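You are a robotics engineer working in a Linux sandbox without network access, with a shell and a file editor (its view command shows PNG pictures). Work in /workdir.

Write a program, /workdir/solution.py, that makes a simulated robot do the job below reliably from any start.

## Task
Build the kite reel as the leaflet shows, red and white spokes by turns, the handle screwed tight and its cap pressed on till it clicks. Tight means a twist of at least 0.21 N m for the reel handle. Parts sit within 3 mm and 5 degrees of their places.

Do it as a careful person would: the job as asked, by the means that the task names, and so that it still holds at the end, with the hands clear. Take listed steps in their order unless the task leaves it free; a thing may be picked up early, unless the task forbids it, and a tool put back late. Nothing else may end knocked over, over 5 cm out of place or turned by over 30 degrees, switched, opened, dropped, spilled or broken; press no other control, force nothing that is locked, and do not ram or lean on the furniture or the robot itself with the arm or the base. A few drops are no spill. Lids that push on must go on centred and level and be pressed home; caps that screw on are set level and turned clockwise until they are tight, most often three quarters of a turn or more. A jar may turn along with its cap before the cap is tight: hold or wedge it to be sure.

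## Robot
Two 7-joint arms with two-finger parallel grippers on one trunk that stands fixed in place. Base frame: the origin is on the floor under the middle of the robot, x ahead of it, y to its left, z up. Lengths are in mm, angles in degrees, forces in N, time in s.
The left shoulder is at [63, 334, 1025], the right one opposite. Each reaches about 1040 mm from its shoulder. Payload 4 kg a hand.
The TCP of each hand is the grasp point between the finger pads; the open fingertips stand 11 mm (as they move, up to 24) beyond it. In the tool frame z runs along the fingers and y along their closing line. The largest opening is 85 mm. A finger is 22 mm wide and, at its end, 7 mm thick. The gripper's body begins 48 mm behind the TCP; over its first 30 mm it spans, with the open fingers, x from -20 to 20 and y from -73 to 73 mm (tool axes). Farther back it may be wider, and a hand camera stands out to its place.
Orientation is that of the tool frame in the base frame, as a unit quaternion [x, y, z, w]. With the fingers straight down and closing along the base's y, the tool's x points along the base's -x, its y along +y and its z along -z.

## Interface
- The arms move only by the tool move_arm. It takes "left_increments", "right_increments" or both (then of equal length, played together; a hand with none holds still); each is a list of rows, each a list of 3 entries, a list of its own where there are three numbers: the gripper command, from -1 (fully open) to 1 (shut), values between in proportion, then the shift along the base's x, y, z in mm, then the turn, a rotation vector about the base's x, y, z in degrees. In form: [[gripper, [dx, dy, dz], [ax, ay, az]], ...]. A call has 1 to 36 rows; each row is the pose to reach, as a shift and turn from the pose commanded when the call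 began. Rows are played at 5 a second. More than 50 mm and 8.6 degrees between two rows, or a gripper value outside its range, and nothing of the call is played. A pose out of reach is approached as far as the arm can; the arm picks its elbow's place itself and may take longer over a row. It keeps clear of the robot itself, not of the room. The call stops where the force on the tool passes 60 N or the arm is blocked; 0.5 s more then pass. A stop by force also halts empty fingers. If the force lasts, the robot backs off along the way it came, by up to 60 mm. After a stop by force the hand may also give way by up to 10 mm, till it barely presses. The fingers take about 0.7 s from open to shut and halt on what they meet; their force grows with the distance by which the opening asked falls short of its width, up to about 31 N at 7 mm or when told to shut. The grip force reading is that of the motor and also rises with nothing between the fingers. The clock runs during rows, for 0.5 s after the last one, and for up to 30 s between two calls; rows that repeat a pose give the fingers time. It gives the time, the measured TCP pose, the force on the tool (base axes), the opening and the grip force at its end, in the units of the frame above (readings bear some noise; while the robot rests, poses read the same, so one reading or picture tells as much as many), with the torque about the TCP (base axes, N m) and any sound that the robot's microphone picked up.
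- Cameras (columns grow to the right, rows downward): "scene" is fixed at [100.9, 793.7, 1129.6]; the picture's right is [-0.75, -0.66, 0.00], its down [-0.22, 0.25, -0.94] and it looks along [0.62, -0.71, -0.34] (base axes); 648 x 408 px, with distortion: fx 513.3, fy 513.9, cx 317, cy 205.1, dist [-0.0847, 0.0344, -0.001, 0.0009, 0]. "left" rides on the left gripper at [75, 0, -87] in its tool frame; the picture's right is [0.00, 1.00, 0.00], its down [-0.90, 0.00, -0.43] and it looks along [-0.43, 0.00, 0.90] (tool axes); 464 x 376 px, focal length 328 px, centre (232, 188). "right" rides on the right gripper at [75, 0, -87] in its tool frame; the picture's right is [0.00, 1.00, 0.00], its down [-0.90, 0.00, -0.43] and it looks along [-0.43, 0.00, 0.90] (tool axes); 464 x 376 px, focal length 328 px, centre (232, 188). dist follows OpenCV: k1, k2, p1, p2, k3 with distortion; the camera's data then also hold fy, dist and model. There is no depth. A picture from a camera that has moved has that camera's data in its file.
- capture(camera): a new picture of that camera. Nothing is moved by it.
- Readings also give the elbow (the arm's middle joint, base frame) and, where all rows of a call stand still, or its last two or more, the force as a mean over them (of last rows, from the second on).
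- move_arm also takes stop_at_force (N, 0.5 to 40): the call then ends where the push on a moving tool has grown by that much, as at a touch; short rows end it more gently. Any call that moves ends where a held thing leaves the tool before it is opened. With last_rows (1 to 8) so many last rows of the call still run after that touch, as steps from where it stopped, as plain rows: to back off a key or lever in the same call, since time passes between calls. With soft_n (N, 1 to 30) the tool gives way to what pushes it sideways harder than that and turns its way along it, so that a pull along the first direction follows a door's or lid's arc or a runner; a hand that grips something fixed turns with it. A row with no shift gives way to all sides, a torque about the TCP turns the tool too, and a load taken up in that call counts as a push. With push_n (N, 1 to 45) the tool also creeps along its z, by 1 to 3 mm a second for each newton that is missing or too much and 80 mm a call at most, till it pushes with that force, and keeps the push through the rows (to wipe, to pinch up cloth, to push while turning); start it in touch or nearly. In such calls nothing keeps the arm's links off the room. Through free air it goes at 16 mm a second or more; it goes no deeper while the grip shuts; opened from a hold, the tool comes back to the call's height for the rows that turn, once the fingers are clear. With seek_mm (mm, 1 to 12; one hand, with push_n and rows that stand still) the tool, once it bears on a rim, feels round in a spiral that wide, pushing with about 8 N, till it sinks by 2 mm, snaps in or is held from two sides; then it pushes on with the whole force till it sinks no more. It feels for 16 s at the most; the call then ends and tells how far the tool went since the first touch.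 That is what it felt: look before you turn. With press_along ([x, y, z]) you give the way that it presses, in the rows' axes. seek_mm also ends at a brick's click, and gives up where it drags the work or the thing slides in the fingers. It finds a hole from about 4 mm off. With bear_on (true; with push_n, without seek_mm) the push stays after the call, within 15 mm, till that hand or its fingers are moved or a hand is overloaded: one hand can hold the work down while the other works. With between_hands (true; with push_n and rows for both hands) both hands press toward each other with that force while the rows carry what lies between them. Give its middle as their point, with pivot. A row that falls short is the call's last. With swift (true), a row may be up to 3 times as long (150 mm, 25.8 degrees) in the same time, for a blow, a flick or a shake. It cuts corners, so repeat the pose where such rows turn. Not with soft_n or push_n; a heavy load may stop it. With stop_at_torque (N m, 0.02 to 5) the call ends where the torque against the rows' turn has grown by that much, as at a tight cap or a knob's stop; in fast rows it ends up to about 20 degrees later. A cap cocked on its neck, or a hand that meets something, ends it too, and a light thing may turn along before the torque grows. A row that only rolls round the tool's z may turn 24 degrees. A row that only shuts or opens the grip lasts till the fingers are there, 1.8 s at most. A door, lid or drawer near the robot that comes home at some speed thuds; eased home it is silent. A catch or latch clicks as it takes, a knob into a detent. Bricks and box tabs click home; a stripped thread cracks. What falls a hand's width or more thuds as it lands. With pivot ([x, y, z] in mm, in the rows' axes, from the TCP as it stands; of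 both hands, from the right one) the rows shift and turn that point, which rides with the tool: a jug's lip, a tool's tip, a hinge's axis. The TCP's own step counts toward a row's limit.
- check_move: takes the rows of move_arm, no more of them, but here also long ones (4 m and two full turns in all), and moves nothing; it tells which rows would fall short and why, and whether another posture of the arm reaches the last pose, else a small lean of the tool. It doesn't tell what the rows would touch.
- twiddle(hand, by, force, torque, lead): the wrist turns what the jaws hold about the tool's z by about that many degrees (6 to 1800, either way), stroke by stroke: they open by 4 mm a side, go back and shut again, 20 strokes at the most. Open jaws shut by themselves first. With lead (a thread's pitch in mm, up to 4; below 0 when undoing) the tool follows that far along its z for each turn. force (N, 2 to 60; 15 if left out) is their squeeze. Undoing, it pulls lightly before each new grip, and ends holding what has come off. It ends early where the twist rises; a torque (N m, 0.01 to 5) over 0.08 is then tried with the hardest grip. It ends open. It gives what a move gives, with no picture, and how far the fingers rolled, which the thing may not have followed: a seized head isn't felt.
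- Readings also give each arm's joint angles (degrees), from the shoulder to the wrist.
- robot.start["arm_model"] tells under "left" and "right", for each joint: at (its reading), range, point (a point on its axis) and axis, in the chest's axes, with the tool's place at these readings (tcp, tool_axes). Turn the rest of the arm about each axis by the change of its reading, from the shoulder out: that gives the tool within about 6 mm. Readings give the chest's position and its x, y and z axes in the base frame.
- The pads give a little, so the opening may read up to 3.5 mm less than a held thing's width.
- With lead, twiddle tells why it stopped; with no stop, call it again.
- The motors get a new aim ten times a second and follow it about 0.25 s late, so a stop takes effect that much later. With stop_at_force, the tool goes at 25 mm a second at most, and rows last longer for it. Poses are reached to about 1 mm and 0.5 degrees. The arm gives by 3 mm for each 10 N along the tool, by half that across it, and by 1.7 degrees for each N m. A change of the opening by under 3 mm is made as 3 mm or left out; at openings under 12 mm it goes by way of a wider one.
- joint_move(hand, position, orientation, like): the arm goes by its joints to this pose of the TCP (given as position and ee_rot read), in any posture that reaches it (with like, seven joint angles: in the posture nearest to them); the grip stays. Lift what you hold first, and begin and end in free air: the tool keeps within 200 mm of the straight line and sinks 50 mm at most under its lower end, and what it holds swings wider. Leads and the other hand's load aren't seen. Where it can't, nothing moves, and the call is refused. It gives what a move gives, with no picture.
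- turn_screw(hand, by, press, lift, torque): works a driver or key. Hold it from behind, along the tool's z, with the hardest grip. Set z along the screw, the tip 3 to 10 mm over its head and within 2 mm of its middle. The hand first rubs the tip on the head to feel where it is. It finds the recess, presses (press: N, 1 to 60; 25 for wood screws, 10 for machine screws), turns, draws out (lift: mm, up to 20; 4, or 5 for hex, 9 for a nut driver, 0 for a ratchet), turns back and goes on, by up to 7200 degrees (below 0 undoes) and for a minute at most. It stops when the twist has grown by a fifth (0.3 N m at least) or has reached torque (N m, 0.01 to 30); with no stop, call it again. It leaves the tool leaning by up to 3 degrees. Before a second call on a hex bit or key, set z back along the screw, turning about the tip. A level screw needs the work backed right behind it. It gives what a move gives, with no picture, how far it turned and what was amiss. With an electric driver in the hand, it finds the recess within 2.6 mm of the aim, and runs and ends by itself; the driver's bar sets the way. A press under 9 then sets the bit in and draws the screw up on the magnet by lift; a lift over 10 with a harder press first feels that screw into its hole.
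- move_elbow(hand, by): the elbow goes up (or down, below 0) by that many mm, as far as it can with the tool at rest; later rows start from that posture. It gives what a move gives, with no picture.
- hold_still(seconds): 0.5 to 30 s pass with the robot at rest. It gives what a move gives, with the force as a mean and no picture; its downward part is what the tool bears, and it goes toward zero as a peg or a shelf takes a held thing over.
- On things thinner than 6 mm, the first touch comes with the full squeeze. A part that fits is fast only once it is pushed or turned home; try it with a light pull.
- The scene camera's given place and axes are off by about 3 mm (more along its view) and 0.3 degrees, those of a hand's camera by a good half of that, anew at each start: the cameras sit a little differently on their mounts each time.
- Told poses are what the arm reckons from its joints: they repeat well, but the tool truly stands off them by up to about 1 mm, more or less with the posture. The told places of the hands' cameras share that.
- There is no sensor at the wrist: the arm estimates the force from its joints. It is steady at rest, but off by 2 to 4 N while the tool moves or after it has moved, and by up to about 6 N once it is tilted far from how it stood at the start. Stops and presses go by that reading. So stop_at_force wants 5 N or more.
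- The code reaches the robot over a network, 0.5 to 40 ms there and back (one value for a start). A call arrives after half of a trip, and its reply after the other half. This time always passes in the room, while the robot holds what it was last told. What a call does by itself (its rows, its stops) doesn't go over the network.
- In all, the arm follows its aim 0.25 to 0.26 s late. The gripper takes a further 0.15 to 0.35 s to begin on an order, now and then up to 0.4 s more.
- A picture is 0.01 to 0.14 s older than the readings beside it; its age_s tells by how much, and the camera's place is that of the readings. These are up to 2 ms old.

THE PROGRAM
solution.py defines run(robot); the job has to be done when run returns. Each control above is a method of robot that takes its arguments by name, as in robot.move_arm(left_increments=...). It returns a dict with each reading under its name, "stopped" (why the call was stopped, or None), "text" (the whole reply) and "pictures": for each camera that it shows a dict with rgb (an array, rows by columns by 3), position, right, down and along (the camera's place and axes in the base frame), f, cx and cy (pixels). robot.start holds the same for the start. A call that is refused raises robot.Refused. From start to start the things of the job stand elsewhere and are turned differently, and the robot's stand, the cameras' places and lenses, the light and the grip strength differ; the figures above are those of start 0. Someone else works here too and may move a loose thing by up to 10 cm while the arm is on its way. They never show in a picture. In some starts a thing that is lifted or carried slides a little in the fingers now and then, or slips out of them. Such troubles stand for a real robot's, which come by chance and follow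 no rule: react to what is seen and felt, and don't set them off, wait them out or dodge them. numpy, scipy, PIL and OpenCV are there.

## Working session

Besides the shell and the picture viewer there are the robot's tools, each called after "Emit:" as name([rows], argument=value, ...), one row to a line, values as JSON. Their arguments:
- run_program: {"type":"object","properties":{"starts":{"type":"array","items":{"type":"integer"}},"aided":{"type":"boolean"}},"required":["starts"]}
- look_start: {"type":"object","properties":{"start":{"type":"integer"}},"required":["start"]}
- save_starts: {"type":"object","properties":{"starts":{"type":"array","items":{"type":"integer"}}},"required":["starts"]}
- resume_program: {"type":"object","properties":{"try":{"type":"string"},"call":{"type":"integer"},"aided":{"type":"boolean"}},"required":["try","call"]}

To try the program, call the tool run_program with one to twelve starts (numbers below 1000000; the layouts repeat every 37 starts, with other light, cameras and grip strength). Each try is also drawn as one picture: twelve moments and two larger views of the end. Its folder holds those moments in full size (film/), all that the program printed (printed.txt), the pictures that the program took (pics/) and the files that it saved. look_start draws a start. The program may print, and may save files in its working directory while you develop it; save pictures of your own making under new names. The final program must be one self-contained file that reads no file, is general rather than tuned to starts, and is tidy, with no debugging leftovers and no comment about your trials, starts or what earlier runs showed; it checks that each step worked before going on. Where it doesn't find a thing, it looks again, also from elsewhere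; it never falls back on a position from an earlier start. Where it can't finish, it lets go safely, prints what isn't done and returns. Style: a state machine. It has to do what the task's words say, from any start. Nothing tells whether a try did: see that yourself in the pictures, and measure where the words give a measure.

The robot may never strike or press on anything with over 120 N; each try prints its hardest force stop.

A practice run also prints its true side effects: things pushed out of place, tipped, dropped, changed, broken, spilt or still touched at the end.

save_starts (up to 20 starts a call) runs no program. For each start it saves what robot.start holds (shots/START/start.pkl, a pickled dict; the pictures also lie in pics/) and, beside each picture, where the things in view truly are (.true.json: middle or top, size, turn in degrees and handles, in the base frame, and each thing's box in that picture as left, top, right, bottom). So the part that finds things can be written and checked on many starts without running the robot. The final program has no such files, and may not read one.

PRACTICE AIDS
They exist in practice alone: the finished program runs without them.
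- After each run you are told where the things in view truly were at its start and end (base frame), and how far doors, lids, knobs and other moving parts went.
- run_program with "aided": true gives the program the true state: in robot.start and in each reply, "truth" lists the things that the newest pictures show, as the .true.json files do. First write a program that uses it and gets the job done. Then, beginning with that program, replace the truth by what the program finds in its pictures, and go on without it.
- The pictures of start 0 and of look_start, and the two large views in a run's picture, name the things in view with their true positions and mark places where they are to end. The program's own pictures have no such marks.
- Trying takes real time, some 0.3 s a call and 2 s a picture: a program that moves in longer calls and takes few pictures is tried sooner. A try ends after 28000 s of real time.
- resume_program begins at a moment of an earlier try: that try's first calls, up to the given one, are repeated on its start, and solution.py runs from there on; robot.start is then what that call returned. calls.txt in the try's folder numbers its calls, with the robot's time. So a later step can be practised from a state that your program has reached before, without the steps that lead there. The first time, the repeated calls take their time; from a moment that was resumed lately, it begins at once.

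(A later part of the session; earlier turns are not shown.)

```bash
cd /workdir; cat runs/032_start67/printed.txt | grep -v "follow_reel True" | cut -c1-200 | head -120
```

```text
== survey #0 t=0 real=0
   #30 calibrate right [ 0.4 -2.1 -0.6] [-0.06, 0.13, -0.01] err[ 0.2 -0.4 -0.2] lean 0.0/0 spin -0.4
   #43 calibrate left [ 0.7 -1.7 -0.8] [0.1, -0.21, 0.08] err[-0.1 -0.5 -0.5] lean 0.2/0 spin -0.4
== disc with axle #43 t=88 real=162
   #51 pick left disc with axle at [734.  128.7 843. ] tilt 12 J7 -26 gap 9.6 hold [-18.6  -0.   97.5] err[-0.2  0.1 -0.7] lean 0.2/0 spin 0.4
   #53 measure_hold x [ 0.   0.6 -0.4  0.1 -0.1  0.1] judge 0.74 -> 0.80 hold [-18.6  -0.   97.5] err[ 0.2  0.4 -0.2] lean 0.1/0 spin 0.4
   #57 put_down [631.7 130.4 843.2] [633.5 129.2 744.3]
== disc with axle #59 t=112 real=213
== hub #59 t=112 real=213
   #59 study hub err[ 0.1 -0.6  0.6] lean 0.0/0
   #67 pick left hub at [725.2 432.7 813.6] tilt 0 J7 -24 gap 29.4 hold [-0.5  0.  68.8] err[1.8 0.7 1.5] lean 0.1/0
   #69 measure_hold x [-1.9  0.6  0.7  0.2 -0.1 -0. ] judge 0.26 -> 0.69 hold [-2.4  0.5 69.4] err[-0.5 -0.6  0.6] lean 0.2/0
   #77 insert depth 9.8 F [-0.8 -2.1  0.2]
   #80 seat_miss hub 0.94 1.0
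== red spoke 1 #80 t=148 real=272
   #86 pick left red spoke at [652.9 302.5 821.4] tilt 0 J7 10 gap 17.1 hold [-0.8  0.  77.7] err[-0.3 -0.  -1.1] lean 0.3/0
   #88 measure_hold x [-1.3  0.5  0.7 -0.4  0.3 -0. ] judge 0.25 -> 0.47 hold [-1.7  1.  78.4] err[-1.  -0.2 -1.9] lean 0.4/0
   #92 insert depth -2.1 F [-0.1  0.7  3.9]
   #95 seat_miss red spoke 0.76 -0.3
== red spoke 2 #95 t=173 real=327
   #103 pick left red spoke at [652.  351.1 820.6] tilt 0 J7 -67 gap 17.1 hold [-0.4  0.  77. ] err[-1.1 -0.2 -1.1] lean 0.3/1
   #106 measure_hold x [ 0.5  0.6  0.3  0.1  0.1 -0. ] judge 0.34 -> 0.54 hold [-0.4  0.  77. ] err[-1.1  0.6 -0.8] lean 0.4/0
   #114 insert depth -1.3 F [ 1.  -0.2  1.4]
   #117 seat_miss red spoke 0.87 -0.7
== red spoke 3 #117 t=202 real=390
   #125 pick left red spoke at [652.8 494.3 821. ] tilt 0 J7 -51 gap 17.1 hold [-0.5 -0.  77.5] err[-0.3 -0.8 -1.2] lean 0.1/0
   #128 measure_hold x [-0.1  0.8  0.4  0.6  0.4 -0. ] judge 0.40 -> 0.48 hold [-0.5 -0.  77.5] err[-0.9  0.4 -0.7] lean 0.3/1
   #135 insert depth -1.0 F [0.4 0.2 2.4]
   #138 seat_miss red spoke 0.80 -0.7
== white spoke 1 #138 t=236 real=469
   #145 pick left white spoke at [652.7 253.7 820.6] tilt 0 J7 -21 gap 17.1 hold [-0.4  0.  76.8] err[ 0.7 -0.1 -1. ] lean 0.3/1
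   #147 measure_hold x [-1.1  0.5 -0.2  0.8  0.4 -0. ] judge 0.19 -> 0.30 hold [-1.  -0.5 76.6] err[-0.3 -0.5 -0.3] lean 0.7/0
   #151 insert depth -0.0 F [-2.3 -1.   5.7]
   #154 seat_miss white spoke 0.83 -0.2
== white spoke 2 #154 t=259 real=516
   #158 follow white spoke 0.37 err[-0.1 -0.7 -0.9] lean 0.0/0
   #161 follow white spoke 0.42 err[-0.3 -0.9 -1.2] lean 0.1/0
   #162 pick left white spoke at [653.  398.7 820.7] tilt 0 J7 -61 gap 17.1 hold [-0.4  0.  77.1] err[-0.6 -0.7 -1.2] lean 0.3/0
      #164 stopped in row 6 (left hand): the held thing left the tool; the commanded pose is now the measured one
white spoke 2: the white spoke slipped out of the left hand
== white spoke 2 #165 t=274 real=549
   #170 spot white spoke err[-0.9 -1.2 -0.1] lean 90.0/90
   #175 study white spoke err[-1.3 -1.1 -0.1] lean 90.0/90
   #182 pick left white spoke at [571.9 425.2 768.5] tilt 0 J7 -65 gap 17.7 hold [-63.4  -0.   15.8] err[-1.8 -1.2 -0.1] lean 90.0/90
   #185 measure_hold x [ 1.1  0.2 -1.4 -0.   0.7  0.3] judge 0.56 -> 0.58 hold [-63.4  -0.   15.8] err[ 0.4 -0.8 -0.2] lean 90.0/90
   #189 put_down [539.8 520.2 768.4] [571.4 465.1 752.9]
   #195 study white spoke err[-0.  -0.9 -0.1] lean 90.0/90
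   #203 pick left white spoke at [537.  530.7 771.1] tilt 28 J7 60 gap 17.7 hold [56.8 -0.  50.5] err[ 0.1 -0.5 -0.1] lean 90.0/90
   #206 travel left [ 30.2  61.4 -37.4 100.5  93.6  93.2  25.1] want [ 54.   53.8   0.  100.8  76.1  65.7  27.9]
   #207 measure_hold x [-1.9  0.3  1.5 -0.1  4.1  0.5] judge 0.35 -> 0.57 hold [56.8 -0.  50.5] err[ 0.2  0.7 -0.4] lean 0.1/179
   #210 measure_hold x [ 0.3 -0.1 -0.7 -0.1 -3.1  0.9] judge 0.36 -> 0.51 hold [55.   0.8 52.9] err[0.4 0.8 0.4] lean 3.2/179
the white spoke stays 9.5 mm too high
   #220 measure_hold x [ 0.7 -0.2 -1.3  0.  -0.8 -0.1] judge 0.47 -> 0.55 hold [55.   0.8 52.9] err[0.4 1.2 0.1] lean 0.8/176
   #223 travel left [-37.7  68.4 -58.6  98.5 150.4  -6.2 102.3] want [ -4.3  50.1   0.  100.3 -98.8  48.8 -35.7]
   #224 measure_hold x [-8.9 -0.3  6.7  0.2 11.  -1.5] judge 0.22 -> 0.36 hold [52.8 -1.1 48.3] err[ 5.8 -8.8  0.8] lean 11.2/159
white spoke 2: no way to bring the white spoke to its place
== white spoke 2 #224 t=360 real=734
   #226 travel left [ 34.7  71.2  27.3  35.  142.5 -94.9 -16.4] want [ 28.3  70.9   0.   33.1 -13.6  91.7 155.1]
   #227 measure_hold x [ 4.2 -0.  -5.9 -0.1  9.3  1. ] judge 0.17 -> 0.68 hold [62.2 -0.2 33.4] err[-0.9  0.  -0.6] lean 99.3/80
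   #229 travel left [ 40.9  63.6  30.1  53.5 143.4 -78.  -13.3] want [ 30.2  62.    0.   52.2 -10.2  72.6 153.2]
   #232 put_down [575.  -24.  773.9] [506.9 -26.3 752.9]
      #233 left hand would fall short: row 16, 17, 18 (row 16: joint 5, 7 at its end (1 is at the shoulder); short by 22.0 mm and 7.0 degrees; another posture of the arm reaches the last pose)
      #235 joint_move
   #242 study white spoke err[-0.3  0.3 -0.1] lean 90.0/90
   #247 travel left [ 59.7  44.3  17.1 100.8  28.3  19.7 -74.4] want [ 49.3  43.9   0.   99.7  52.1  27.  -94.3]
   #252 pick left white spoke at [520.2 -27.1 771.5] tilt 27 J7 -75 gap 17.7 hold [57.6  0.  50.3] err[ 1.1 -0.2 -0.1] lean 90.0/89
   #255 travel left [  39.3   88.8   89.9  107.6   31.5 -115.2  104.3] want [  -3.8   48.7    0.   106.3 -111.    50.8  -26.6]
   #256 measure_hold x [-2.4 -0.5  2.3  0.1  2.3 -0.2] judge 0.26 -> 0.44 hold [56.6 -0.7 50.3] err[ 1.2 -0.7  0.5] lean 2.3/1
   #259 measure_hold x [-0.3 -1.2  1.8  0.2 -4.8  0.3] judge 0.05 -> 0.10 hold [52.9 -1.8 56.6] err[ 2.5 -5.   0.4] lean 4.6/3
the white spoke stays 9.9 mm too high
   #265 measure_hold x [-1.5 -1.4  1.3  0.7 -1.4 -2.2] judge 0.05 -> 0.17 hold [50.2 -5.8 59.1] err[ 2.6 -8.2  1.6] lean 2.7/2
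   #266 travel left [  37.8   75.9   76.   107.4   47.9 -101.6  121.4] want [  -3.2   48.2    0.   106.1 -109.6   46.3  -25.7]
   #267 measure_hold x [ 0.2 -0.5 -0.4 -0.2  0.1  2.4] judge 0.11 -> 0.19 hold [50.7 -4.1 58.6] err[ 1.8 -7.7  1.2] lean 2.3/4
   #273 stay {'push_n': 12.0, 'seek_mm': 4.0, 'press_along': [0, 0, -1]} [683.9 159.7 832.8] F [3.7 0.4 9.5]
the white spoke stays 9.5 mm too high
   #275 measure_hold x [ 3.1 -1.9 -0.1  0.9 -6.5 -2. ] judge 0.08 -> 0.28 hold [48.1 -8.3 63.8] err[  0.3 -10.8   1.5] lean 6.8/4
   #276 travel left [ 40.2  72.5  79.1 104.8  55.5 -96.  116.1] want [  -0.8   44.2    0.   103.5 -101.1   38.   -38.3]
   #277 measure_hold x [-0.4  1.9 -1.1 -1.   1.7  2.7] judge 0.10 -> 0.25 hold [49.6 -3.2 61.4] err[ 2.4 -7.9  1. ] lean 3.1/10
   #280 measure_hold x [ 1.1 -0.8 -2.1  0.3  4.1 -0.4] judge 0.09 -> 0.20 hold [54.  -4.7 55.7] err[-0.6 -4.8  0.9] lean 4.1/8
   #284 stay {'push_n': 12.0, 'seek_mm': 4.0, 'press_along': [0, 0, -1]} [687.3 154.6 833.3] F [ 3.1 -2.8  6.8]
the white spoke stays 8.4 mm too high
   #286 measure_hold x [ 1.8 -0.1 -5.9 -0.   8.9  0.5] judge 0.05 -> 0.18 hold [62.  -4.2 41. ] err[-5.8  0.3 -0.4] lean 8.7/12
white spoke 2: the white spoke does not go home
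== white spoke 2 #286 t=492 real=1114
      #287 left hand would fall short: row 14, 15, 16, 17 (row 14: joint 5, 7 at its end (1 is at the shoulder); short by 4.0 mm and 54.0 degrees; another posture of the arm reaches the last pose)
white spoke 2: it found no way there; nothing moved
== white spoke 2 #290 t=496 real=1127
      #291 left hand would fall short: row 14, 15, 16, 17 (row 14: joint 5, 7 at its end (1 is at the shoulder); short by 5.0 mm and 51.0 degrees; another posture of the arm reaches the last pose)
white spoke 2: it found no way there; nothing moved
== white spoke 2 #294 t=498 real=1134
      #295 left hand would fall short: row 14, 15, 16, 17 (row 14: joint 5, 7 at its end (1 is at the shoulder); short by 5.0 mm and 51.0 degrees; another posture of the arm reaches the last pose)
white spoke 2: it found no way there; nothing moved
== white spoke 2 #298 t=499 real=1140
      #299 left hand would fall short: row 14, 15, 16, 17 (row 14: joint 5, 7 at its end (1 is at the shoulder); short by 5.0 mm and 51.0 degrees; another posture of the arm reaches the last pose)
white spoke 2: it found no way there; nothing moved
== white spoke 2 #302 t=501 real=1148
      #303 left hand would fall short: row 14, 15, 16, 17 (row 14: joint 5, 7 at its end (1 is at the shoulder); short by 5.0 mm and 51.0 degrees; another posture of the arm reaches the last pose)
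white spoke 2: it found no way there; nothing moved
== white spoke 2 #306 t=503 real=1157
      #307 left hand would fall short: row 14, 15, 16, 17 (row 14: joint 5, 7 at its end (1 is at the shoulder); short by 5.0 mm and 51.0 degrees; another posture of the arm reaches the last pose)
white spoke 2: it found no way there; nothing moved
not done: white spoke 2, white spoke 3, drilled disc, ball bearing, brass collar, handle set on, handle run down, handle tight, cap set on, cap pressed home
      #311 left hand would fall short: row 14, 15, 16, 17 (row 14: joint 5, 7 at its end (1 is at the shoulder); short by 4.0 mm and 52.0 degrees; another posture of the arm reaches the last pose)
clearing the left hand: it found no way there; nothing moved
      #318 left hand would fall short: row 15, 16, 17, 18 (row 15: joint 5, 7 at its end (1 is at the shoulder); short by 7.0 mm and 67.0 degrees; another posture of the arm reaches the last pose)
      #320 joint_move
end #321 t=532 real=1214
```

View /workdir/runs/032_start67/film.png

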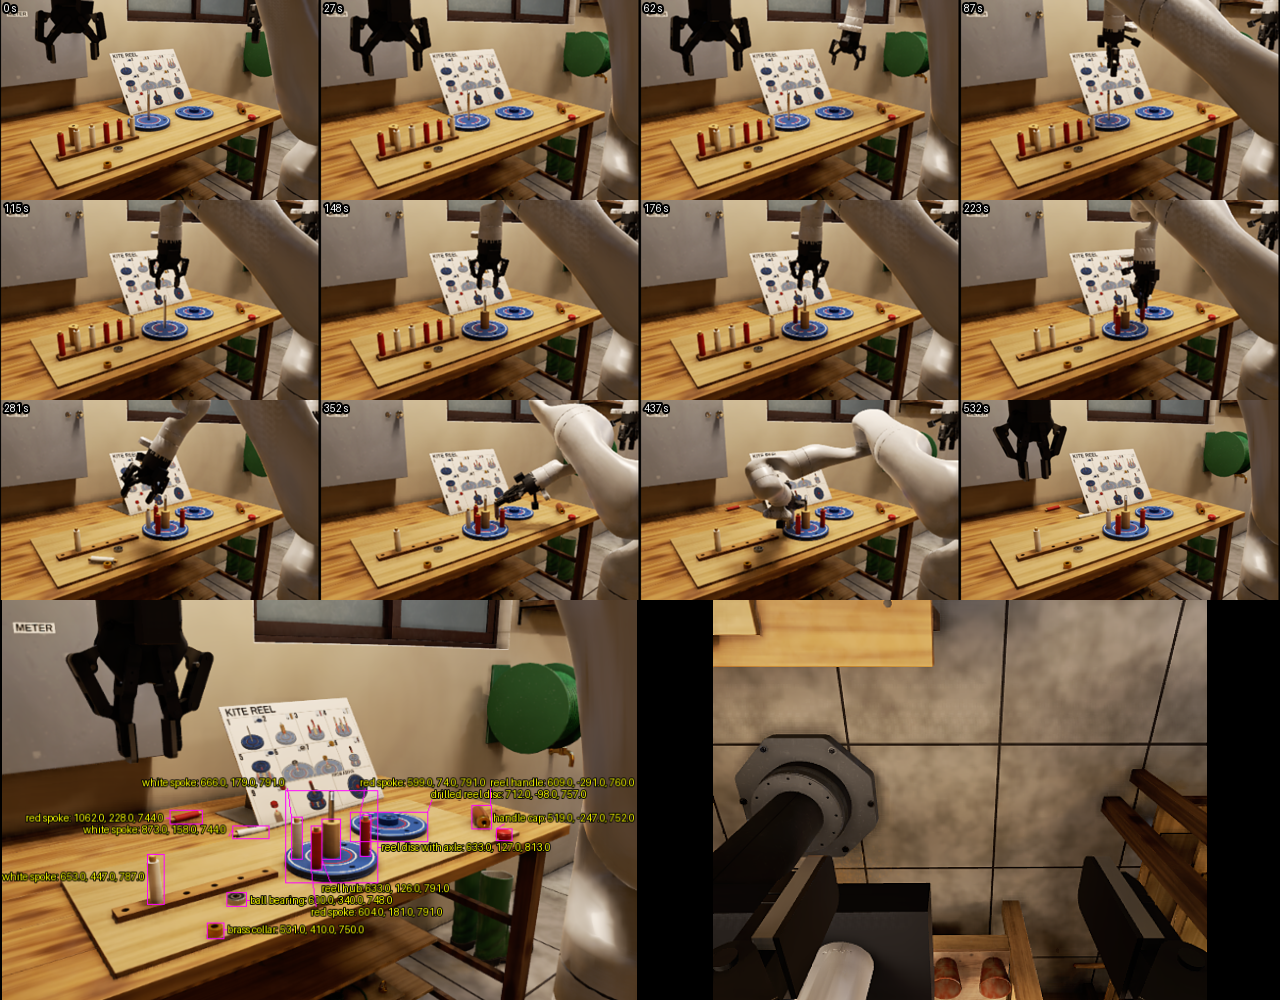

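```bash
cd /workdir && ls && wc -l src/*.py && cat build.sh && cat src/p1.py
```

```text
base.py
build.sh
cal0.pkl
dev.py
devhook.py
e1.py
ed.py
exp.py
exp1.py
geo.py
last.sh
m1.txt
m2.txt
mock.py
mont.py
pics
refine.py
resume.txt
runs
shots
solution.py
src
start0
t.py
t1.py
t2.py
tab.py
tab2.py
v
  284 src/p1.py
  301 src/p2.py
  255 src/p3.py
  320 src/p4.py
  716 src/p5.py
 1876 total
cd /workdir; if [ "$1" = final ]; then cat src/p[0-9].py > solution.py; else cat src/p[0-9].py devhook.py > solution.py; fi; python3 -c "exec(open('solution.py').read())"
"""Builds the kite reel: hub, spokes, drilled disc, bearing, collar, handle and cap.

Every part is a turned shape that is found and measured by fitting its outline to the
pictures of the hand cameras. The left hand assembles. The right hand passes it what lies
too far off and holds the reel while the handle is tightened. Units: mm, degrees, N.
"""
import functools
import itertools
import re

import cv2
import numpy as np
from scipy.spatial.transform import Rotation

UP = np.array([0.0, 0.0, 1.0])


# ---------------------------------------------------------------- geometry

def unit(v):
    return v / np.maximum(np.linalg.norm(v, axis=-1, keepdims=True), 1e-9)


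def turn(vector):
    """The rotation matrix of a rotation vector."""
    return Rotation.from_rotvec(vector, degrees=True).as_matrix()


def turn_of(matrix):
    return Rotation.from_matrix(matrix).as_rotvec(degrees=True)


def turn_onto(a, b):
    """The least rotation that takes direction a to direction b."""
    normal = np.cross(a, b)
    if np.linalg.norm(normal) < 1e-9:
        normal = np.cross(a, [0.6, 0.8, 0.0]) * 1e-9
    return turn(unit(normal) * angle_between(a, b))


def angle_between(a, b):
    return np.degrees(np.arctan2(np.linalg.norm(np.cross(a, b)), np.dot(a, b)))


def heading(angle):
    return np.array([np.cos(np.radians(angle)), np.sin(np.radians(angle)), 0.0])


def bearing_of(v):
    return np.degrees(np.arctan2(v[1], v[0]))


def wrap(angle, period=360.0):
    return (angle + period / 2) % period - period / 2


def flat_distance(a, b):
    return float(np.hypot(a[0] - b[0], a[1] - b[1]))


class Pose:
    """A place p and axes R (as columns)."""

    def __init__(self, p, R=np.eye(3)):
        self.p, self.R = np.array(p, float), np.array(R, float)

    def __mul__(self, other):
        return Pose(self.out(other.p), self.R @ other.R)

    def inverse(self):
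        return Pose(-self.p @ self.R, self.R.T)

    def out(self, points):
        return np.asarray(points, float) @ self.R.T + self.p

    def into(self, points):
        return (points - self.p) @ self.R

    def moved(self, shift):
        return Pose(self.p + shift, self.R)

    def turned(self, rotation, about):
        return Pose(about + rotation @ (self.p - about), rotation @ self.R)

    @property
    def axis(self):
        return self.R[:, 2]


def ring(radius, height, angles):
    radius, height, angles = np.broadcast_arrays(radius, height, angles)
    return np.stack([radius * np.cos(angles), radius * np.sin(angles), height], -1)


class Shape:
    """A turned part. Its profile lists (radius, height, paint of the stretch that follows),
    out along the bottom, up the side and in over the top. grip gives the width between the
    pads, the height at which they hold, and how far that spot lies beyond the TCP."""

    GRAIN = 0.25
    BORDER = 4.0

    def __init__(self, name, profile, grip, holes=None, two_way=False):
        self.name, self.holes, self.two_way = name, holes, two_way
        self.width, self.grip_height, self.grip_depth = grip
        self.corners = np.array([row[:2] for row in profile], float)
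        self.paints = [row[2] for row in profile]
        self.runs = np.roll(self.corners, -1, 0) - self.corners
        self.normals = unit(self.runs[:, ::-1] * [1, -1])
        self.radius, self.height = self.corners.max(0)
        self.middle = UP * self.height / 2
        self.size = np.hypot(self.radius, self.height / 2)
        bend = (self.normals * np.roll(self.normals, 1, 0)).sum(1)
        self.creases = [bend[i] < 0.75 or paint != self.paints[i - 1]
                        for i, paint in enumerate(self.paints)]
        cells = (self.corners + [0, self.BORDER]) / self.GRAIN
        section = np.zeros((cells.max(0)[::-1] + self.BORDER / self.GRAIN).astype(int), np.uint8)
        cv2.fillPoly(section, [np.round(cells).astype(np.int32)], 1)
        self.section = cv2.erode(section, np.ones((3, 3), np.uint8)) > 0
        self.skin, self.skin_normals, self.skin_paints = self.cover(max(2.5, self.size / 14))

    def cover(self, spacing):
        """Points spread over the surface, with their normals and paints."""
        points, normals, paints = [], [], []
        for corner, run, normal, paint in zip(self.corners, self.runs, self.normals, self.paints):
            steps = int(np.ceil(np.linalg.norm(run) / spacing)) if paint not in (None, 'bore') else 0
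            for step in range(steps):
                radius, height = corner + run * (step + 0.5) / steps
                count = max(6, int(2 * np.pi * radius / spacing))
                angles = (np.arange(count) + step % 2 / 2) * 2 * np.pi / count
                points.append(ring(radius, height, angles))
                normals.append(ring(normal[0], normal[1], angles))
                paints += [paint] * count
        return np.concatenate(points), np.concatenate(normals), np.array(paints)

    def contains(self, points):
        rows = ((points[..., 2] + self.BORDER) / self.GRAIN + 0.5).astype(int)
        columns = (np.hypot(points[..., 0], points[..., 1]) / self.GRAIN + 0.5).astype(int)
        return self.section[np.clip(rows, 0, self.section.shape[0] - 1),
                            np.minimum(columns, self.section.shape[1] - 1)]

    def outline(self, eye, spacing, holes=True):
        """Points and tangents of the edges that an eye at this place could see, and the
        number of the edge that each lies on."""
        points, tangents, edges = [], [], []
        eye_radius, eye_angle = np.hypot(eye[0], eye[1]), np.arctan2(eye[1], eye[0])
        for i, ((radius, height), run) in enumerate(zip(self.corners, self.runs)):
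            normal = self.normals[i]
            if radius > 0:
                count = int(np.clip(2 * np.pi * radius / spacing, 12, 90))
                angles = np.arange(count) * 2 * np.pi / count
                outward = eye_radius * np.cos(angles - eye_angle) - radius
                before, after = (n[0] * outward + n[1] * (eye[2] - height) > 0
                                 for n in (self.normals[i - 1], normal))
                angles = angles[(before | after) if self.creases[i] else (before != after)]
                points.append(ring(radius, height, angles))
                tangents.append(ring(1.0, 0.0, angles + np.pi / 2))
                edges.append(np.full(len(angles), 2 * i))
            if normal[0] > 0.1:
                lean = normal[1] * (eye[2] - height) / normal[0]
                cosine = (radius - lean) / max(eye_radius, 1e-6)
                count = int(np.linalg.norm(run) / spacing + 0.5)
                if abs(cosine) < 1 and count:
                    share = (np.arange(count) + 0.5) / count
                    for angle in eye_angle + np.arccos(cosine) * np.array([-1, 1]):
                        points.append(ring(radius + run[0] * share, height + run[1] * share, angle))
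                        tangents.append(np.tile(unit(ring(run[0], run[1], angle)), (count, 1)))
                        edges.append(np.full(count, 2 * i + 1))
        if self.holes and holes:
            radius, height = self.holes
            angles = np.arange(12) * np.pi / 6
            for hole in range(6):
                points.append(ring(radius, height, angles) + SPOKE_CIRCLE * heading(60 * hole))
                tangents.append(ring(1.0, 0.0, angles + np.pi / 2))
                edges.append(np.full(12, -1))
        return np.concatenate(points), np.concatenate(tangents), np.concatenate(edges)


def disc_face(height):
    return [(0, 0, 'blue'), (84.9, 0, 'blue'), (84.7, height, 'blue'), (79.3, height, 'white'),
            (75.8, height, 'blue'), (47.3, height, 'white'), (43.8, height, 'blue'),
            (39.3, height, 'red'), (35.8, height, 'blue')]


def spoke_shape(colour):
    return Shape(colour + ' spoke', [
        (0, 0, 'wood'), (4.9, 0, 'wood'), (4.9, 10.3, colour), (8.9, 10.3, colour),
        (8.9, 75.6, colour), (4.9, 75.6, 'wood'), (4.9, 84.5, 'wood'), (0, 84.5, None)],
        grip=(18, 64, 13), two_way=True)


SPOKE_CIRCLE = 62.0
SHOULDER = (8.9, 80.6)
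BASE = Shape('disc with axle', [
    *disc_face(15), (4.9, 15, 'steel'), (4.9, 137, 'steel'), (0, 137, None)],
    grip=(10, 94, 5), holes=(5.5, 15))
DISC = Shape('drilled disc', [
    *disc_face(12), (21.8, 12, 'blue'), (21.8, 25.5, 'blue'), (16, 25.5, 'blue'),
    (16, 22.6, 'blue'), (5.3, 22.6, 'bore'), (0, 22.6, None)], grip=(43, 20, 16.5), holes=(5.8, 12))
HUB = Shape('hub', [
    (0, 0, 'dark'), (5.3, 0, 'wood'), (15.6, 0, 'wood'), (15.6, 65.3, 'wood'), (5.3, 65.3, 'dark'),
    (0, 65.3, None)], grip=(32, 54, 16), two_way=True)
SPOKES = RED_SPOKE, WHITE_SPOKE = spoke_shape('red'), spoke_shape('white')
BEARING = Shape('ball bearing', [
    (5.1, 0, 'steel'), (8.2, 0, 'seal'), (12.3, 0, 'steel'), (14.6, 0, 'steel'),
    (14.6, 9, 'steel'), (12.3, 9, 'seal'), (8.2, 9, 'steel'), (5.1, 9, 'bore')],
    grip=(29, 5, 20), two_way=True)
COLLAR = Shape('brass collar', [
    (5.2, 0, 'brass'), (10.6, 0, 'brass'), (10.6, 12, 'brass'), (5.2, 12, 'bore')],
    grip=(21, 6, 20), two_way=True)
HANDLE = Shape('handle', [
    (0, 15, 'bore'), (5, 15, 'bore'), (5, 0, 'brass'), (13.3, 0, 'brass'), (13.3, 17.1, 'brown'),
    (15.5, 24.4, 'brown'), (15.9, 84.5, 'brown'), (14.5, 89.9, 'brown'), (10.1, 89.9, 'wood'),
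    (10.1, 96.5, 'wood'), (8.6, 99, 'wood'), (0, 99, None)], grip=(32, 67, 12))
CAP = Shape('cap', [
    (0, 9, 'bore'), (10, 9, 'bore'), (10, 0, 'red'), (15.8, 0, 'red'), (15.9, 12.6, 'red'),
    (12, 14.5, 'red'), (7, 16.1, 'red'), (0, 17, None)], grip=(32, 6, 19.5))
OVER = turn([180, 0, 0])


class Thing:
    """A part and what is known of where it is. Once fitted it has a seat on the reel."""

    def __init__(self, shape, pose=None):
        self.shape, self.pose = shape, pose
        self.seat = None
        self.last_seen = None
        self.views = []

    @property
    def middle(self):
        return self.pose.out(self.shape.middle)

    @property
    def skin(self):
        return self.pose.out(self.shape.skin)

    @property
    def lean(self):
        return angle_between(self.pose.axis, UP)

    def lose(self):
        self.last_seen, self.pose, self.seat = self.middle, None, None

    def distances(self, points):
        """How far the points lie outside the cylinder that encloses the thing."""
        local = self.pose.into(points) - self.shape.middle
        beyond = np.stack([np.hypot(local[..., 0], local[..., 1]) - self.shape.radius,
                           np.abs(local[..., 2]) - self.shape.height / 2], -1)
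        return np.linalg.norm(np.maximum(beyond, 0), axis=-1) + np.minimum(beyond.max(-1), 0)

    def overlaps(self, other):
        inner = self.middle + 0.7 * (self.skin - self.middle)
        return other.shape.contains(other.pose.into(inner)).mean() > 0.1


def tool_axes(yaw, tilt=0.0):
    """Fingers down, the camera on the side of this yaw, the fingers swung toward it by tilt."""
    return turn([0, 0, yaw]) @ turn([0, -tilt, 0]) @ OVER


def finger_length(gap):
    return 24 - 13 * (gap / 85) ** 2.5


def hand_boxes(gap):
    """The hand as boxes (lowest and highest corner) in the tool frame, for y above 0."""
    inner, tip = gap / 2, finger_length(gap)
    return np.array([
        [[-11, inner, tip - 38], [11, inner + 7, tip]],
        [[-14, inner + 1, -50], [14, inner + 16, tip - 33]],
        [[-12, inner + 8, -60], [12, inner + 29, tip - 42]],
        [[-12, inner + 8, -78], [12, max(54, inner + 31), tip - 56]],
        [[-20, 0, -78], [20, max(64, inner + 31), -48]],
        [[-42, 0, -140], [42, 64, -78]],
        [[40, 0, -125], [102, 26, -72]],
        [[-48, 0, -330], [48, 48, -140]]], float)


def box_distances(points, boxes):
    """How far each point (tool frame) lies outside each box; below 0 inside."""
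    mirrored = np.stack([points[..., 0], np.abs(points[..., 1]), points[..., 2]], -1)[..., None, :]
    beyond = np.maximum(boxes[:, 0] - mirrored, mirrored - boxes[:, 1])
    return np.linalg.norm(np.maximum(beyond, 0), axis=-1) + np.minimum(beyond.max(-1), 0)
```

```bash
cd /workdir && cat src/p2.py
```

```text
# ---------------------------------------------------------------- pictures

def lookup(image, pixels):
    """The image's values at these (column, row) places, which come as a 2-D array."""
    pixels = pixels.astype(np.float32)
    return cv2.remap(image, pixels[..., 0], pixels[..., 1], cv2.INTER_LINEAR,
                     borderMode=cv2.BORDER_REPLICATE)


class View:
    """A picture from a hand's camera, with where the camera and the fingers stood."""

    RAY_STEPS = np.concatenate([np.geomspace(0.8, 20, 12), np.arange(25, 170, 5.0)])

    def __init__(self, picture, side, tool, gap, mount_error):
        axes = np.array([picture[key] for key in ('right', 'down', 'along')], float).T
        self.told = Pose(picture['position'], Rotation.from_matrix(axes).as_matrix())
        self.camera = self.told * mount_error
        self.side, self.tool, self.gap = side, tool, gap
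        self.focal = picture['f']
        self.centre = np.array([picture['cx'], picture['cy']]) - 0.5
        self.rgb = cv2.GaussianBlur(np.asarray(picture['rgb'], np.float32), (0, 0), 0.8)
        self.limit = np.array(self.rgb.shape[1::-1]) - 1
        light = cv2.GaussianBlur(self.rgb.mean(2), (0, 0), 3)[..., None] + 25
        self.slopes = [cv2.Sobel(self.rgb, cv2.CV_32F, dx, 1 - dx) / (8 * light) for dx in (1, 0)]

    def project(self, points, camera=None):
        local = (camera or self.camera).into(points)
        return self.centre + self.focal * local[..., :2] / np.maximum(local[..., 2:], 1.0)

    def scale(self, point):
        """Millimetres per pixel at this point."""
        return max(self.camera.into(point)[2], 30.0) / self.focal

    def frames(self, pixels, margin=3):
        return ((pixels > margin) & (pixels < self.limit - margin)).all(-1)

    def past_fingers(self, points):
        """Which points lie in the picture and are not hidden by the fingers."""
        seen = self.frames(self.project(points))
        start, run = self.tool.into(points), (self.camera.p - points) @ self.tool.R
        for (low, high), side in itertools.product(hand_boxes(self.gap)[:5], (1, -1)):
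            mirror = np.array([1, side, 1])
            ends = (np.array([low, high])[:, None] - start * mirror) / (run * mirror + 1e-9)
            seen &= np.maximum(ends.min(0).max(1), 0.0) > np.minimum(ends.max(0).min(1), 1.0)
        return seen

    def past_things(self, points, things):
        """Which points are not hidden by these things."""
        seen = np.ones(len(points), bool)
        towards = unit(self.camera.p - points)
        for thing in things:
            offset = thing.middle - points
            aside = (offset ** 2).sum(1) - (offset * towards).sum(1) ** 2
            near = seen & (aside < thing.shape.size ** 2)
            if near.any():
                rays = points[near, None] + towards[near, None] * self.RAY_STEPS[:, None]
                seen[near] = ~thing.shape.contains(thing.pose.into(rays)).any(1)
        return seen

    def sees(self, points, things):
        seen = self.past_fingers(points)
        seen[seen] = self.past_things(points[seen], things)
        return seen

    def outline(self, thing, others=(), spacing=4.0, holes=True, whole=False):
        """The thing's visible edges (whole: all that it does not hide itself): points in its
        own frame, normals in the picture, and the edges' numbers."""
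        points, tangents, edges = thing.shape.outline(
            thing.pose.into(self.camera.p), spacing * self.scale(thing.middle), holes)
        screens = [thing] + [other for other in others if other is not thing]
        seen = (self.past_things if whole else self.sees)(thing.pose.out(points), screens)
        points, tangents = points[seen], tangents[seen]
        along = unit(self.project(thing.pose.out(points + 0.1 * tangents))
                     - self.project(thing.pose.out(points)))
        return points, along[:, ::-1] * [1, -1], edges[seen]

    def edge_peaks(self, pixels, normals, reach):
        """Offsets along each normal, and the strength of the edge that peaks at each."""
        steps = np.arange(-reach - 0.5, reach + 0.6, 0.5)
        track = pixels[:, None] + steps[:, None] * normals[:, None]
        by_column, by_row = (lookup(slope, track) for slope in self.slopes)
        nx, ny = normals[:, 0, None, None], normals[:, 1, None, None]
        across = np.linalg.norm(by_column * nx + by_row * ny, axis=-1)
        along = np.linalg.norm(by_column * ny - by_row * nx, axis=-1)
        smooth = cv2.GaussianBlur(across, (5, 1), 1.0)
        before, here, after = smooth[:, :-2], smooth[:, 1:-1], smooth[:, 2:]
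        peak = (here > before) & (here >= after)
        offsets = steps[1:-1] + peak * 0.25 * (after - before) / np.maximum(
            2 * here - before - after, 1e-9)
        return offsets, peak * edge_strength(across, along)[:, 1:-1]

    def open_pixels(self):
        """Which pixels show something other than the fingers."""
        columns, rows = np.meshgrid(np.arange(self.limit[0] + 1), np.arange(self.limit[1] + 1))
        rays = (np.stack([columns, rows], -1)[::2, ::2] - self.centre) / self.focal
        far = self.camera.out(300 * np.dstack([rays, np.ones(rays.shape[:2])]))
        seen = self.past_fingers(far.reshape(-1, 3)).reshape(rays.shape[:2])
        return seen[rows // 2, columns // 2]

    def edge_maps(self, slack):
        """For each of eight directions, the strongest edge within slack pixels of each pixel."""
        maps = []
        for angle in np.arange(8) * np.pi / 8:
            across, along = (np.linalg.norm(self.slopes[0] * np.cos(a) + self.slopes[1] * np.sin(a),
                                            axis=-1) for a in (angle, angle + np.pi / 2))
            maps.append(self.widen(edge_strength(across, along), slack, 0.3))
        return np.array(maps)

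    def widen(self, image, slack, unseen):
        image = cv2.dilate(image.astype(np.float32), np.ones((2 * slack + 1,) * 2, np.uint8))
        return np.where(self.open_pixels, image, np.float32(unseen))

    def cells(self, points):
        """Row and column of the pixel nearest to each point."""
        pixels = np.clip(self.project(points) + 0.5, 0, self.limit).astype(int)
        return pixels[..., 1], pixels[..., 0]


def likeness(rgb, paint):
    """From 0 to 1: how well these colours go with the paint."""
    def above(value, low, high):
        return np.clip((value - low) / (high - low), 0, 1)

    logs = np.log(rgb + 8)
    red, yellow, light = logs[..., 0] - logs[..., 1], logs[..., 1] - logs[..., 2], rgb.mean(-1)
    grey = above(np.abs(red), 0.35, 0.15) * above(np.abs(yellow), 0.42, 0.25)
    warm = above(red, -0.05, 0.05) * above(yellow, 0.1, 0.25)
    if paint == 'blue':
        return above(yellow, 0.0, -0.15)
    if paint == 'red':
        return above(red - np.maximum(yellow, 0), 0.05, 0.3) * above(red, 0.25, 0.4)
    if paint == 'white':
        return np.maximum(grey, 0.4 * warm) * above(light, 15, 40)
    if paint == 'steel':
        return np.maximum(grey, 0.3)
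    if paint == 'seal':
        return grey * above(light, 190, 150)
    if paint == 'dark':
        return above(light, 110, 60)
    if paint == 'brass':
        return np.maximum.reduce([warm * above(yellow - red, 0.4, 0.7), above(light, 185, 210),
                                  0.3 * warm])
    if paint == 'brown':
        return above(red, 0.3, 0.48) * above(red - yellow, 0.5, 0.25) * above(light, 140, 105)
    return warm * above(red - yellow, 0.4, 0.1) * above(light, 12, 30)


def edge_strength(across, along):
    """From 0 to 1: how surely these slopes across and along a line show an edge on it."""
    slope = np.maximum(across - 1.5 * along, 0) ** 2
    return slope / (slope + 0.04 ** 2)


def fit_edges(views, things, others, place, spread, reach=4.0, holes=True):
    """The parameters x that lay the things' outlines on the edges in the views. place(x, view)
    gives the things' motion and the camera's pose; spread is how far x may stray from 0."""
    spread = np.asarray(spread, float)
    x = np.zeros(len(spread))
    for width in (reach / 2, max(reach / 4, 1.0), 0.7):
        slopes, offsets, strengths = [], [], []
        for view in views:
            motion, camera = place(x, view)
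            models = [Thing(thing.shape, motion * thing.pose) for thing in things]
            outlines = [view.outline(model, [*models, *others], holes=holes) for model in models]
            points = np.concatenate([thing.pose.out(outline[0])
                                     for thing, outline in zip(things, outlines)])
            normals = np.concatenate([outline[1] for outline in outlines])
            if len(points) < 8:
                continue
            pixels = view.project(motion.out(points), camera)
            nudged = [place(x + 0.01 * step, view) for step in np.eye(len(x))]
            slopes.append(np.stack([((view.project(m.out(points), c) - pixels) * normals).sum(1)
                                    for m, c in nudged], 1) / 0.01)
            offset, strength = view.edge_peaks(pixels, normals, reach)
            offsets.append(offset)
            strengths.append(strength)
        if not slopes:
            break
        slopes, offsets, strengths = map(np.concatenate, (slopes, offsets, strengths))
        step = np.zeros(len(x))
        for _ in range(8):
            misses = offsets - (slopes @ step)[:, None]
            votes = strengths * np.exp(-0.5 * (misses / width) ** 2)
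            votes /= votes.sum(1, keepdims=True) + 0.3
            weighted = slopes.T * votes.sum(1) / 2
            step = np.linalg.solve(weighted @ slopes + np.diag(spread ** -2),
                                   slopes.T @ (votes * offsets).sum(1) / 2 - x / spread ** 2)
        x += step
    return x


def nudge(x, about):
    """The motion that turns by x[3:] about a point and shifts by x[:3]."""
    return Pose([0, 0, 0]).turned(turn(x[3:6]), about).moved(x[:3])


def fit_motion(views, things, others, spread, reach=4.0, holes=True):
    """The small motion of the things, all together, that fits the views best."""
    def place(x, view):
        return nudge(x, things[0].middle), view.camera

    return nudge(fit_edges(views, things, others, place, spread, reach, holes), things[0].middle)


def fit_pose(views, thing, others, spread, reach=4.0, holes=True):
    return fit_motion(views, [thing], others, spread, reach, holes) * thing.pose


def judge(views, thing, others):
    """From 0 to 1: how well the views bear out that the thing is where it is said to be."""
    shape = thing.shape
    edges, cores, colours = [np.zeros(12)], [np.zeros(4)], {}
    for view in views:
        points, normals, _ = view.outline(thing, others, holes=False)
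        if len(points) == 0:
            continue
        edges.append(view.edge_peaks(view.project(thing.pose.out(points)), normals, 1.5)[1].max(1))
        cores.append(edges[-1][np.hypot(points[:, 0], points[:, 1]) < 25])
        towards = unit(thing.pose.into(view.camera.p) - shape.skin)
        seen = (shape.skin_normals * towards).sum(1) > 0.35
        seen[seen] = view.sees(thing.skin[seen], [thing, *others])
        for paint in set(shape.skin_paints[seen]):
            cells = view.cells(thing.skin[seen & (shape.skin_paints == paint)])
            colours.setdefault(paint, []).extend(likeness(view.rgb[cells], paint))
    if not colours:
        return 0.0
    colour = np.average([np.log(np.mean(c) + 0.1) for c in colours.values()],
                        weights=[min(len(c), 30) for c in colours.values()])
    edge = 0.7 * np.concatenate(edges).mean() + 0.3 * np.concatenate(cores).mean()
    return float(edge * np.exp(colour))


def sweep(view, shape, attitudes, step, level, middle=None, radius=np.inf):
    """Scores and poses of the places in the view that look most like the shape resting on this
    level in one of these attitudes."""
    middle = view.camera.p if middle is None else middle
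    span = np.arange(-min(radius, 330), min(radius, 330), step)
    grid = np.stack(np.meshgrid(middle[0] + span, middle[1] + span, [level]), -1).reshape(-1, 3)
    grid = grid[view.open_pixels[view.cells(grid + UP * 10)]
                | view.open_pixels[view.cells(grid + UP * shape.height)]]
    if len(grid) == 0:
        return []
    slack = max(1, int(0.5 * step / view.scale(grid.mean(0)) + 0.3))
    edge_maps = view.edge_maps(slack)
    paint_maps = {paint: view.widen(likeness(view.rgb, paint), slack, 0.45)
                  for paint in set(shape.skin_paints)}
    found = []
    for attitude in attitudes:
        rest = resting_pose(shape, attitude, np.zeros(3))
        skin = rest.out(shape.skin)
        upper = (shape.skin_normals @ attitude[2] > 0.7) & (skin[:, 2] > 3)
        places, colour = grid, np.ones(len(grid))
        for paint in sorted(set(shape.skin_paints[upper])):
            points = skin[upper & (shape.skin_paints == paint)]
            points = points[np.linspace(0, len(points) - 1, 7).astype(int)]
            match = paint_maps[paint][view.cells(places[:, None] + points)].mean(1)
            keep = match > 0.48
            places, colour = places[keep], (colour * match)[keep]
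        tiles = np.floor(places[:, :2] / 70) @ [1, 1000]
        for tile in np.unique(tiles):
            inside = places[tiles == tile]
            model = Thing(shape, rest.moved(inside.mean(0)))
            points, normals, _ = view.outline(model, spacing=5.0, holes=False, whole=True)
            directions = np.round(np.arctan2(normals[:, 1], normals[:, 0]) * 8 / np.pi).astype(int)
            cells = view.cells(inside[:, None] + rest.out(points))
            scores = edge_maps[(directions % 8, *cells)].mean(1) * colour[tiles == tile] ** 0.5
            for _ in range(2):
                best = inside[scores.argmax()]
                found.append((scores.max(), rest.moved(best)))
                scores = scores * (np.linalg.norm(inside - best, axis=1) > 20)
    return found


def resting_pose(shape, attitude, spot):
    """The shape in this attitude with its middle above the spot and its lowest point at it."""
    upright = attitude[2, 2]
    lowest = (shape.corners[:, 1] * upright
              - shape.corners[:, 0] * np.sqrt(max(1 - upright ** 2, 0))).min()
    return Pose(spot - attitude @ shape.middle * [1, 1, 0] - UP * lowest, attitude)


def fit_spin(views, disc, others, filled=()):
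    """The disc's pose, turned so that its holes, and the spokes in the filled ones, lie on
    those in the views. Of turns that fit equally well it takes the least."""
    radii, heights = np.array([SHOULDER if hole in filled else disc.shape.holes
                               for hole in range(6)]).T
    spins = np.arange(-180, 180, 1.0) if filled else np.arange(-30, 30, 1.0)
    centres = ring(SPOKE_CIRCLE, heights, np.radians(spins[:, None] + np.arange(0, 360, 60)))
    points = disc.pose.out(centres[:, :, None] + ring(radii[:, None], 0.0, np.arange(10) * np.pi / 5))
    scores = -0.01 * np.minimum(np.abs(spins), 3)
    for view in views:
        pixels = view.project(points)
        normals = unit(pixels - view.project(disc.pose.out(centres))[:, :, None])
        strengths = view.edge_peaks(pixels.reshape(-1, 2), normals.reshape(-1, 2), 1.5)[1].max(1)
        strengths[~view.sees(points.reshape(-1, 3), others)] = 0.15
        scores += strengths.reshape(len(spins), -1).mean(1)
    return disc.pose * Pose([0, 0, 0], turn([0, 0, spins[scores.argmax()]]))
```

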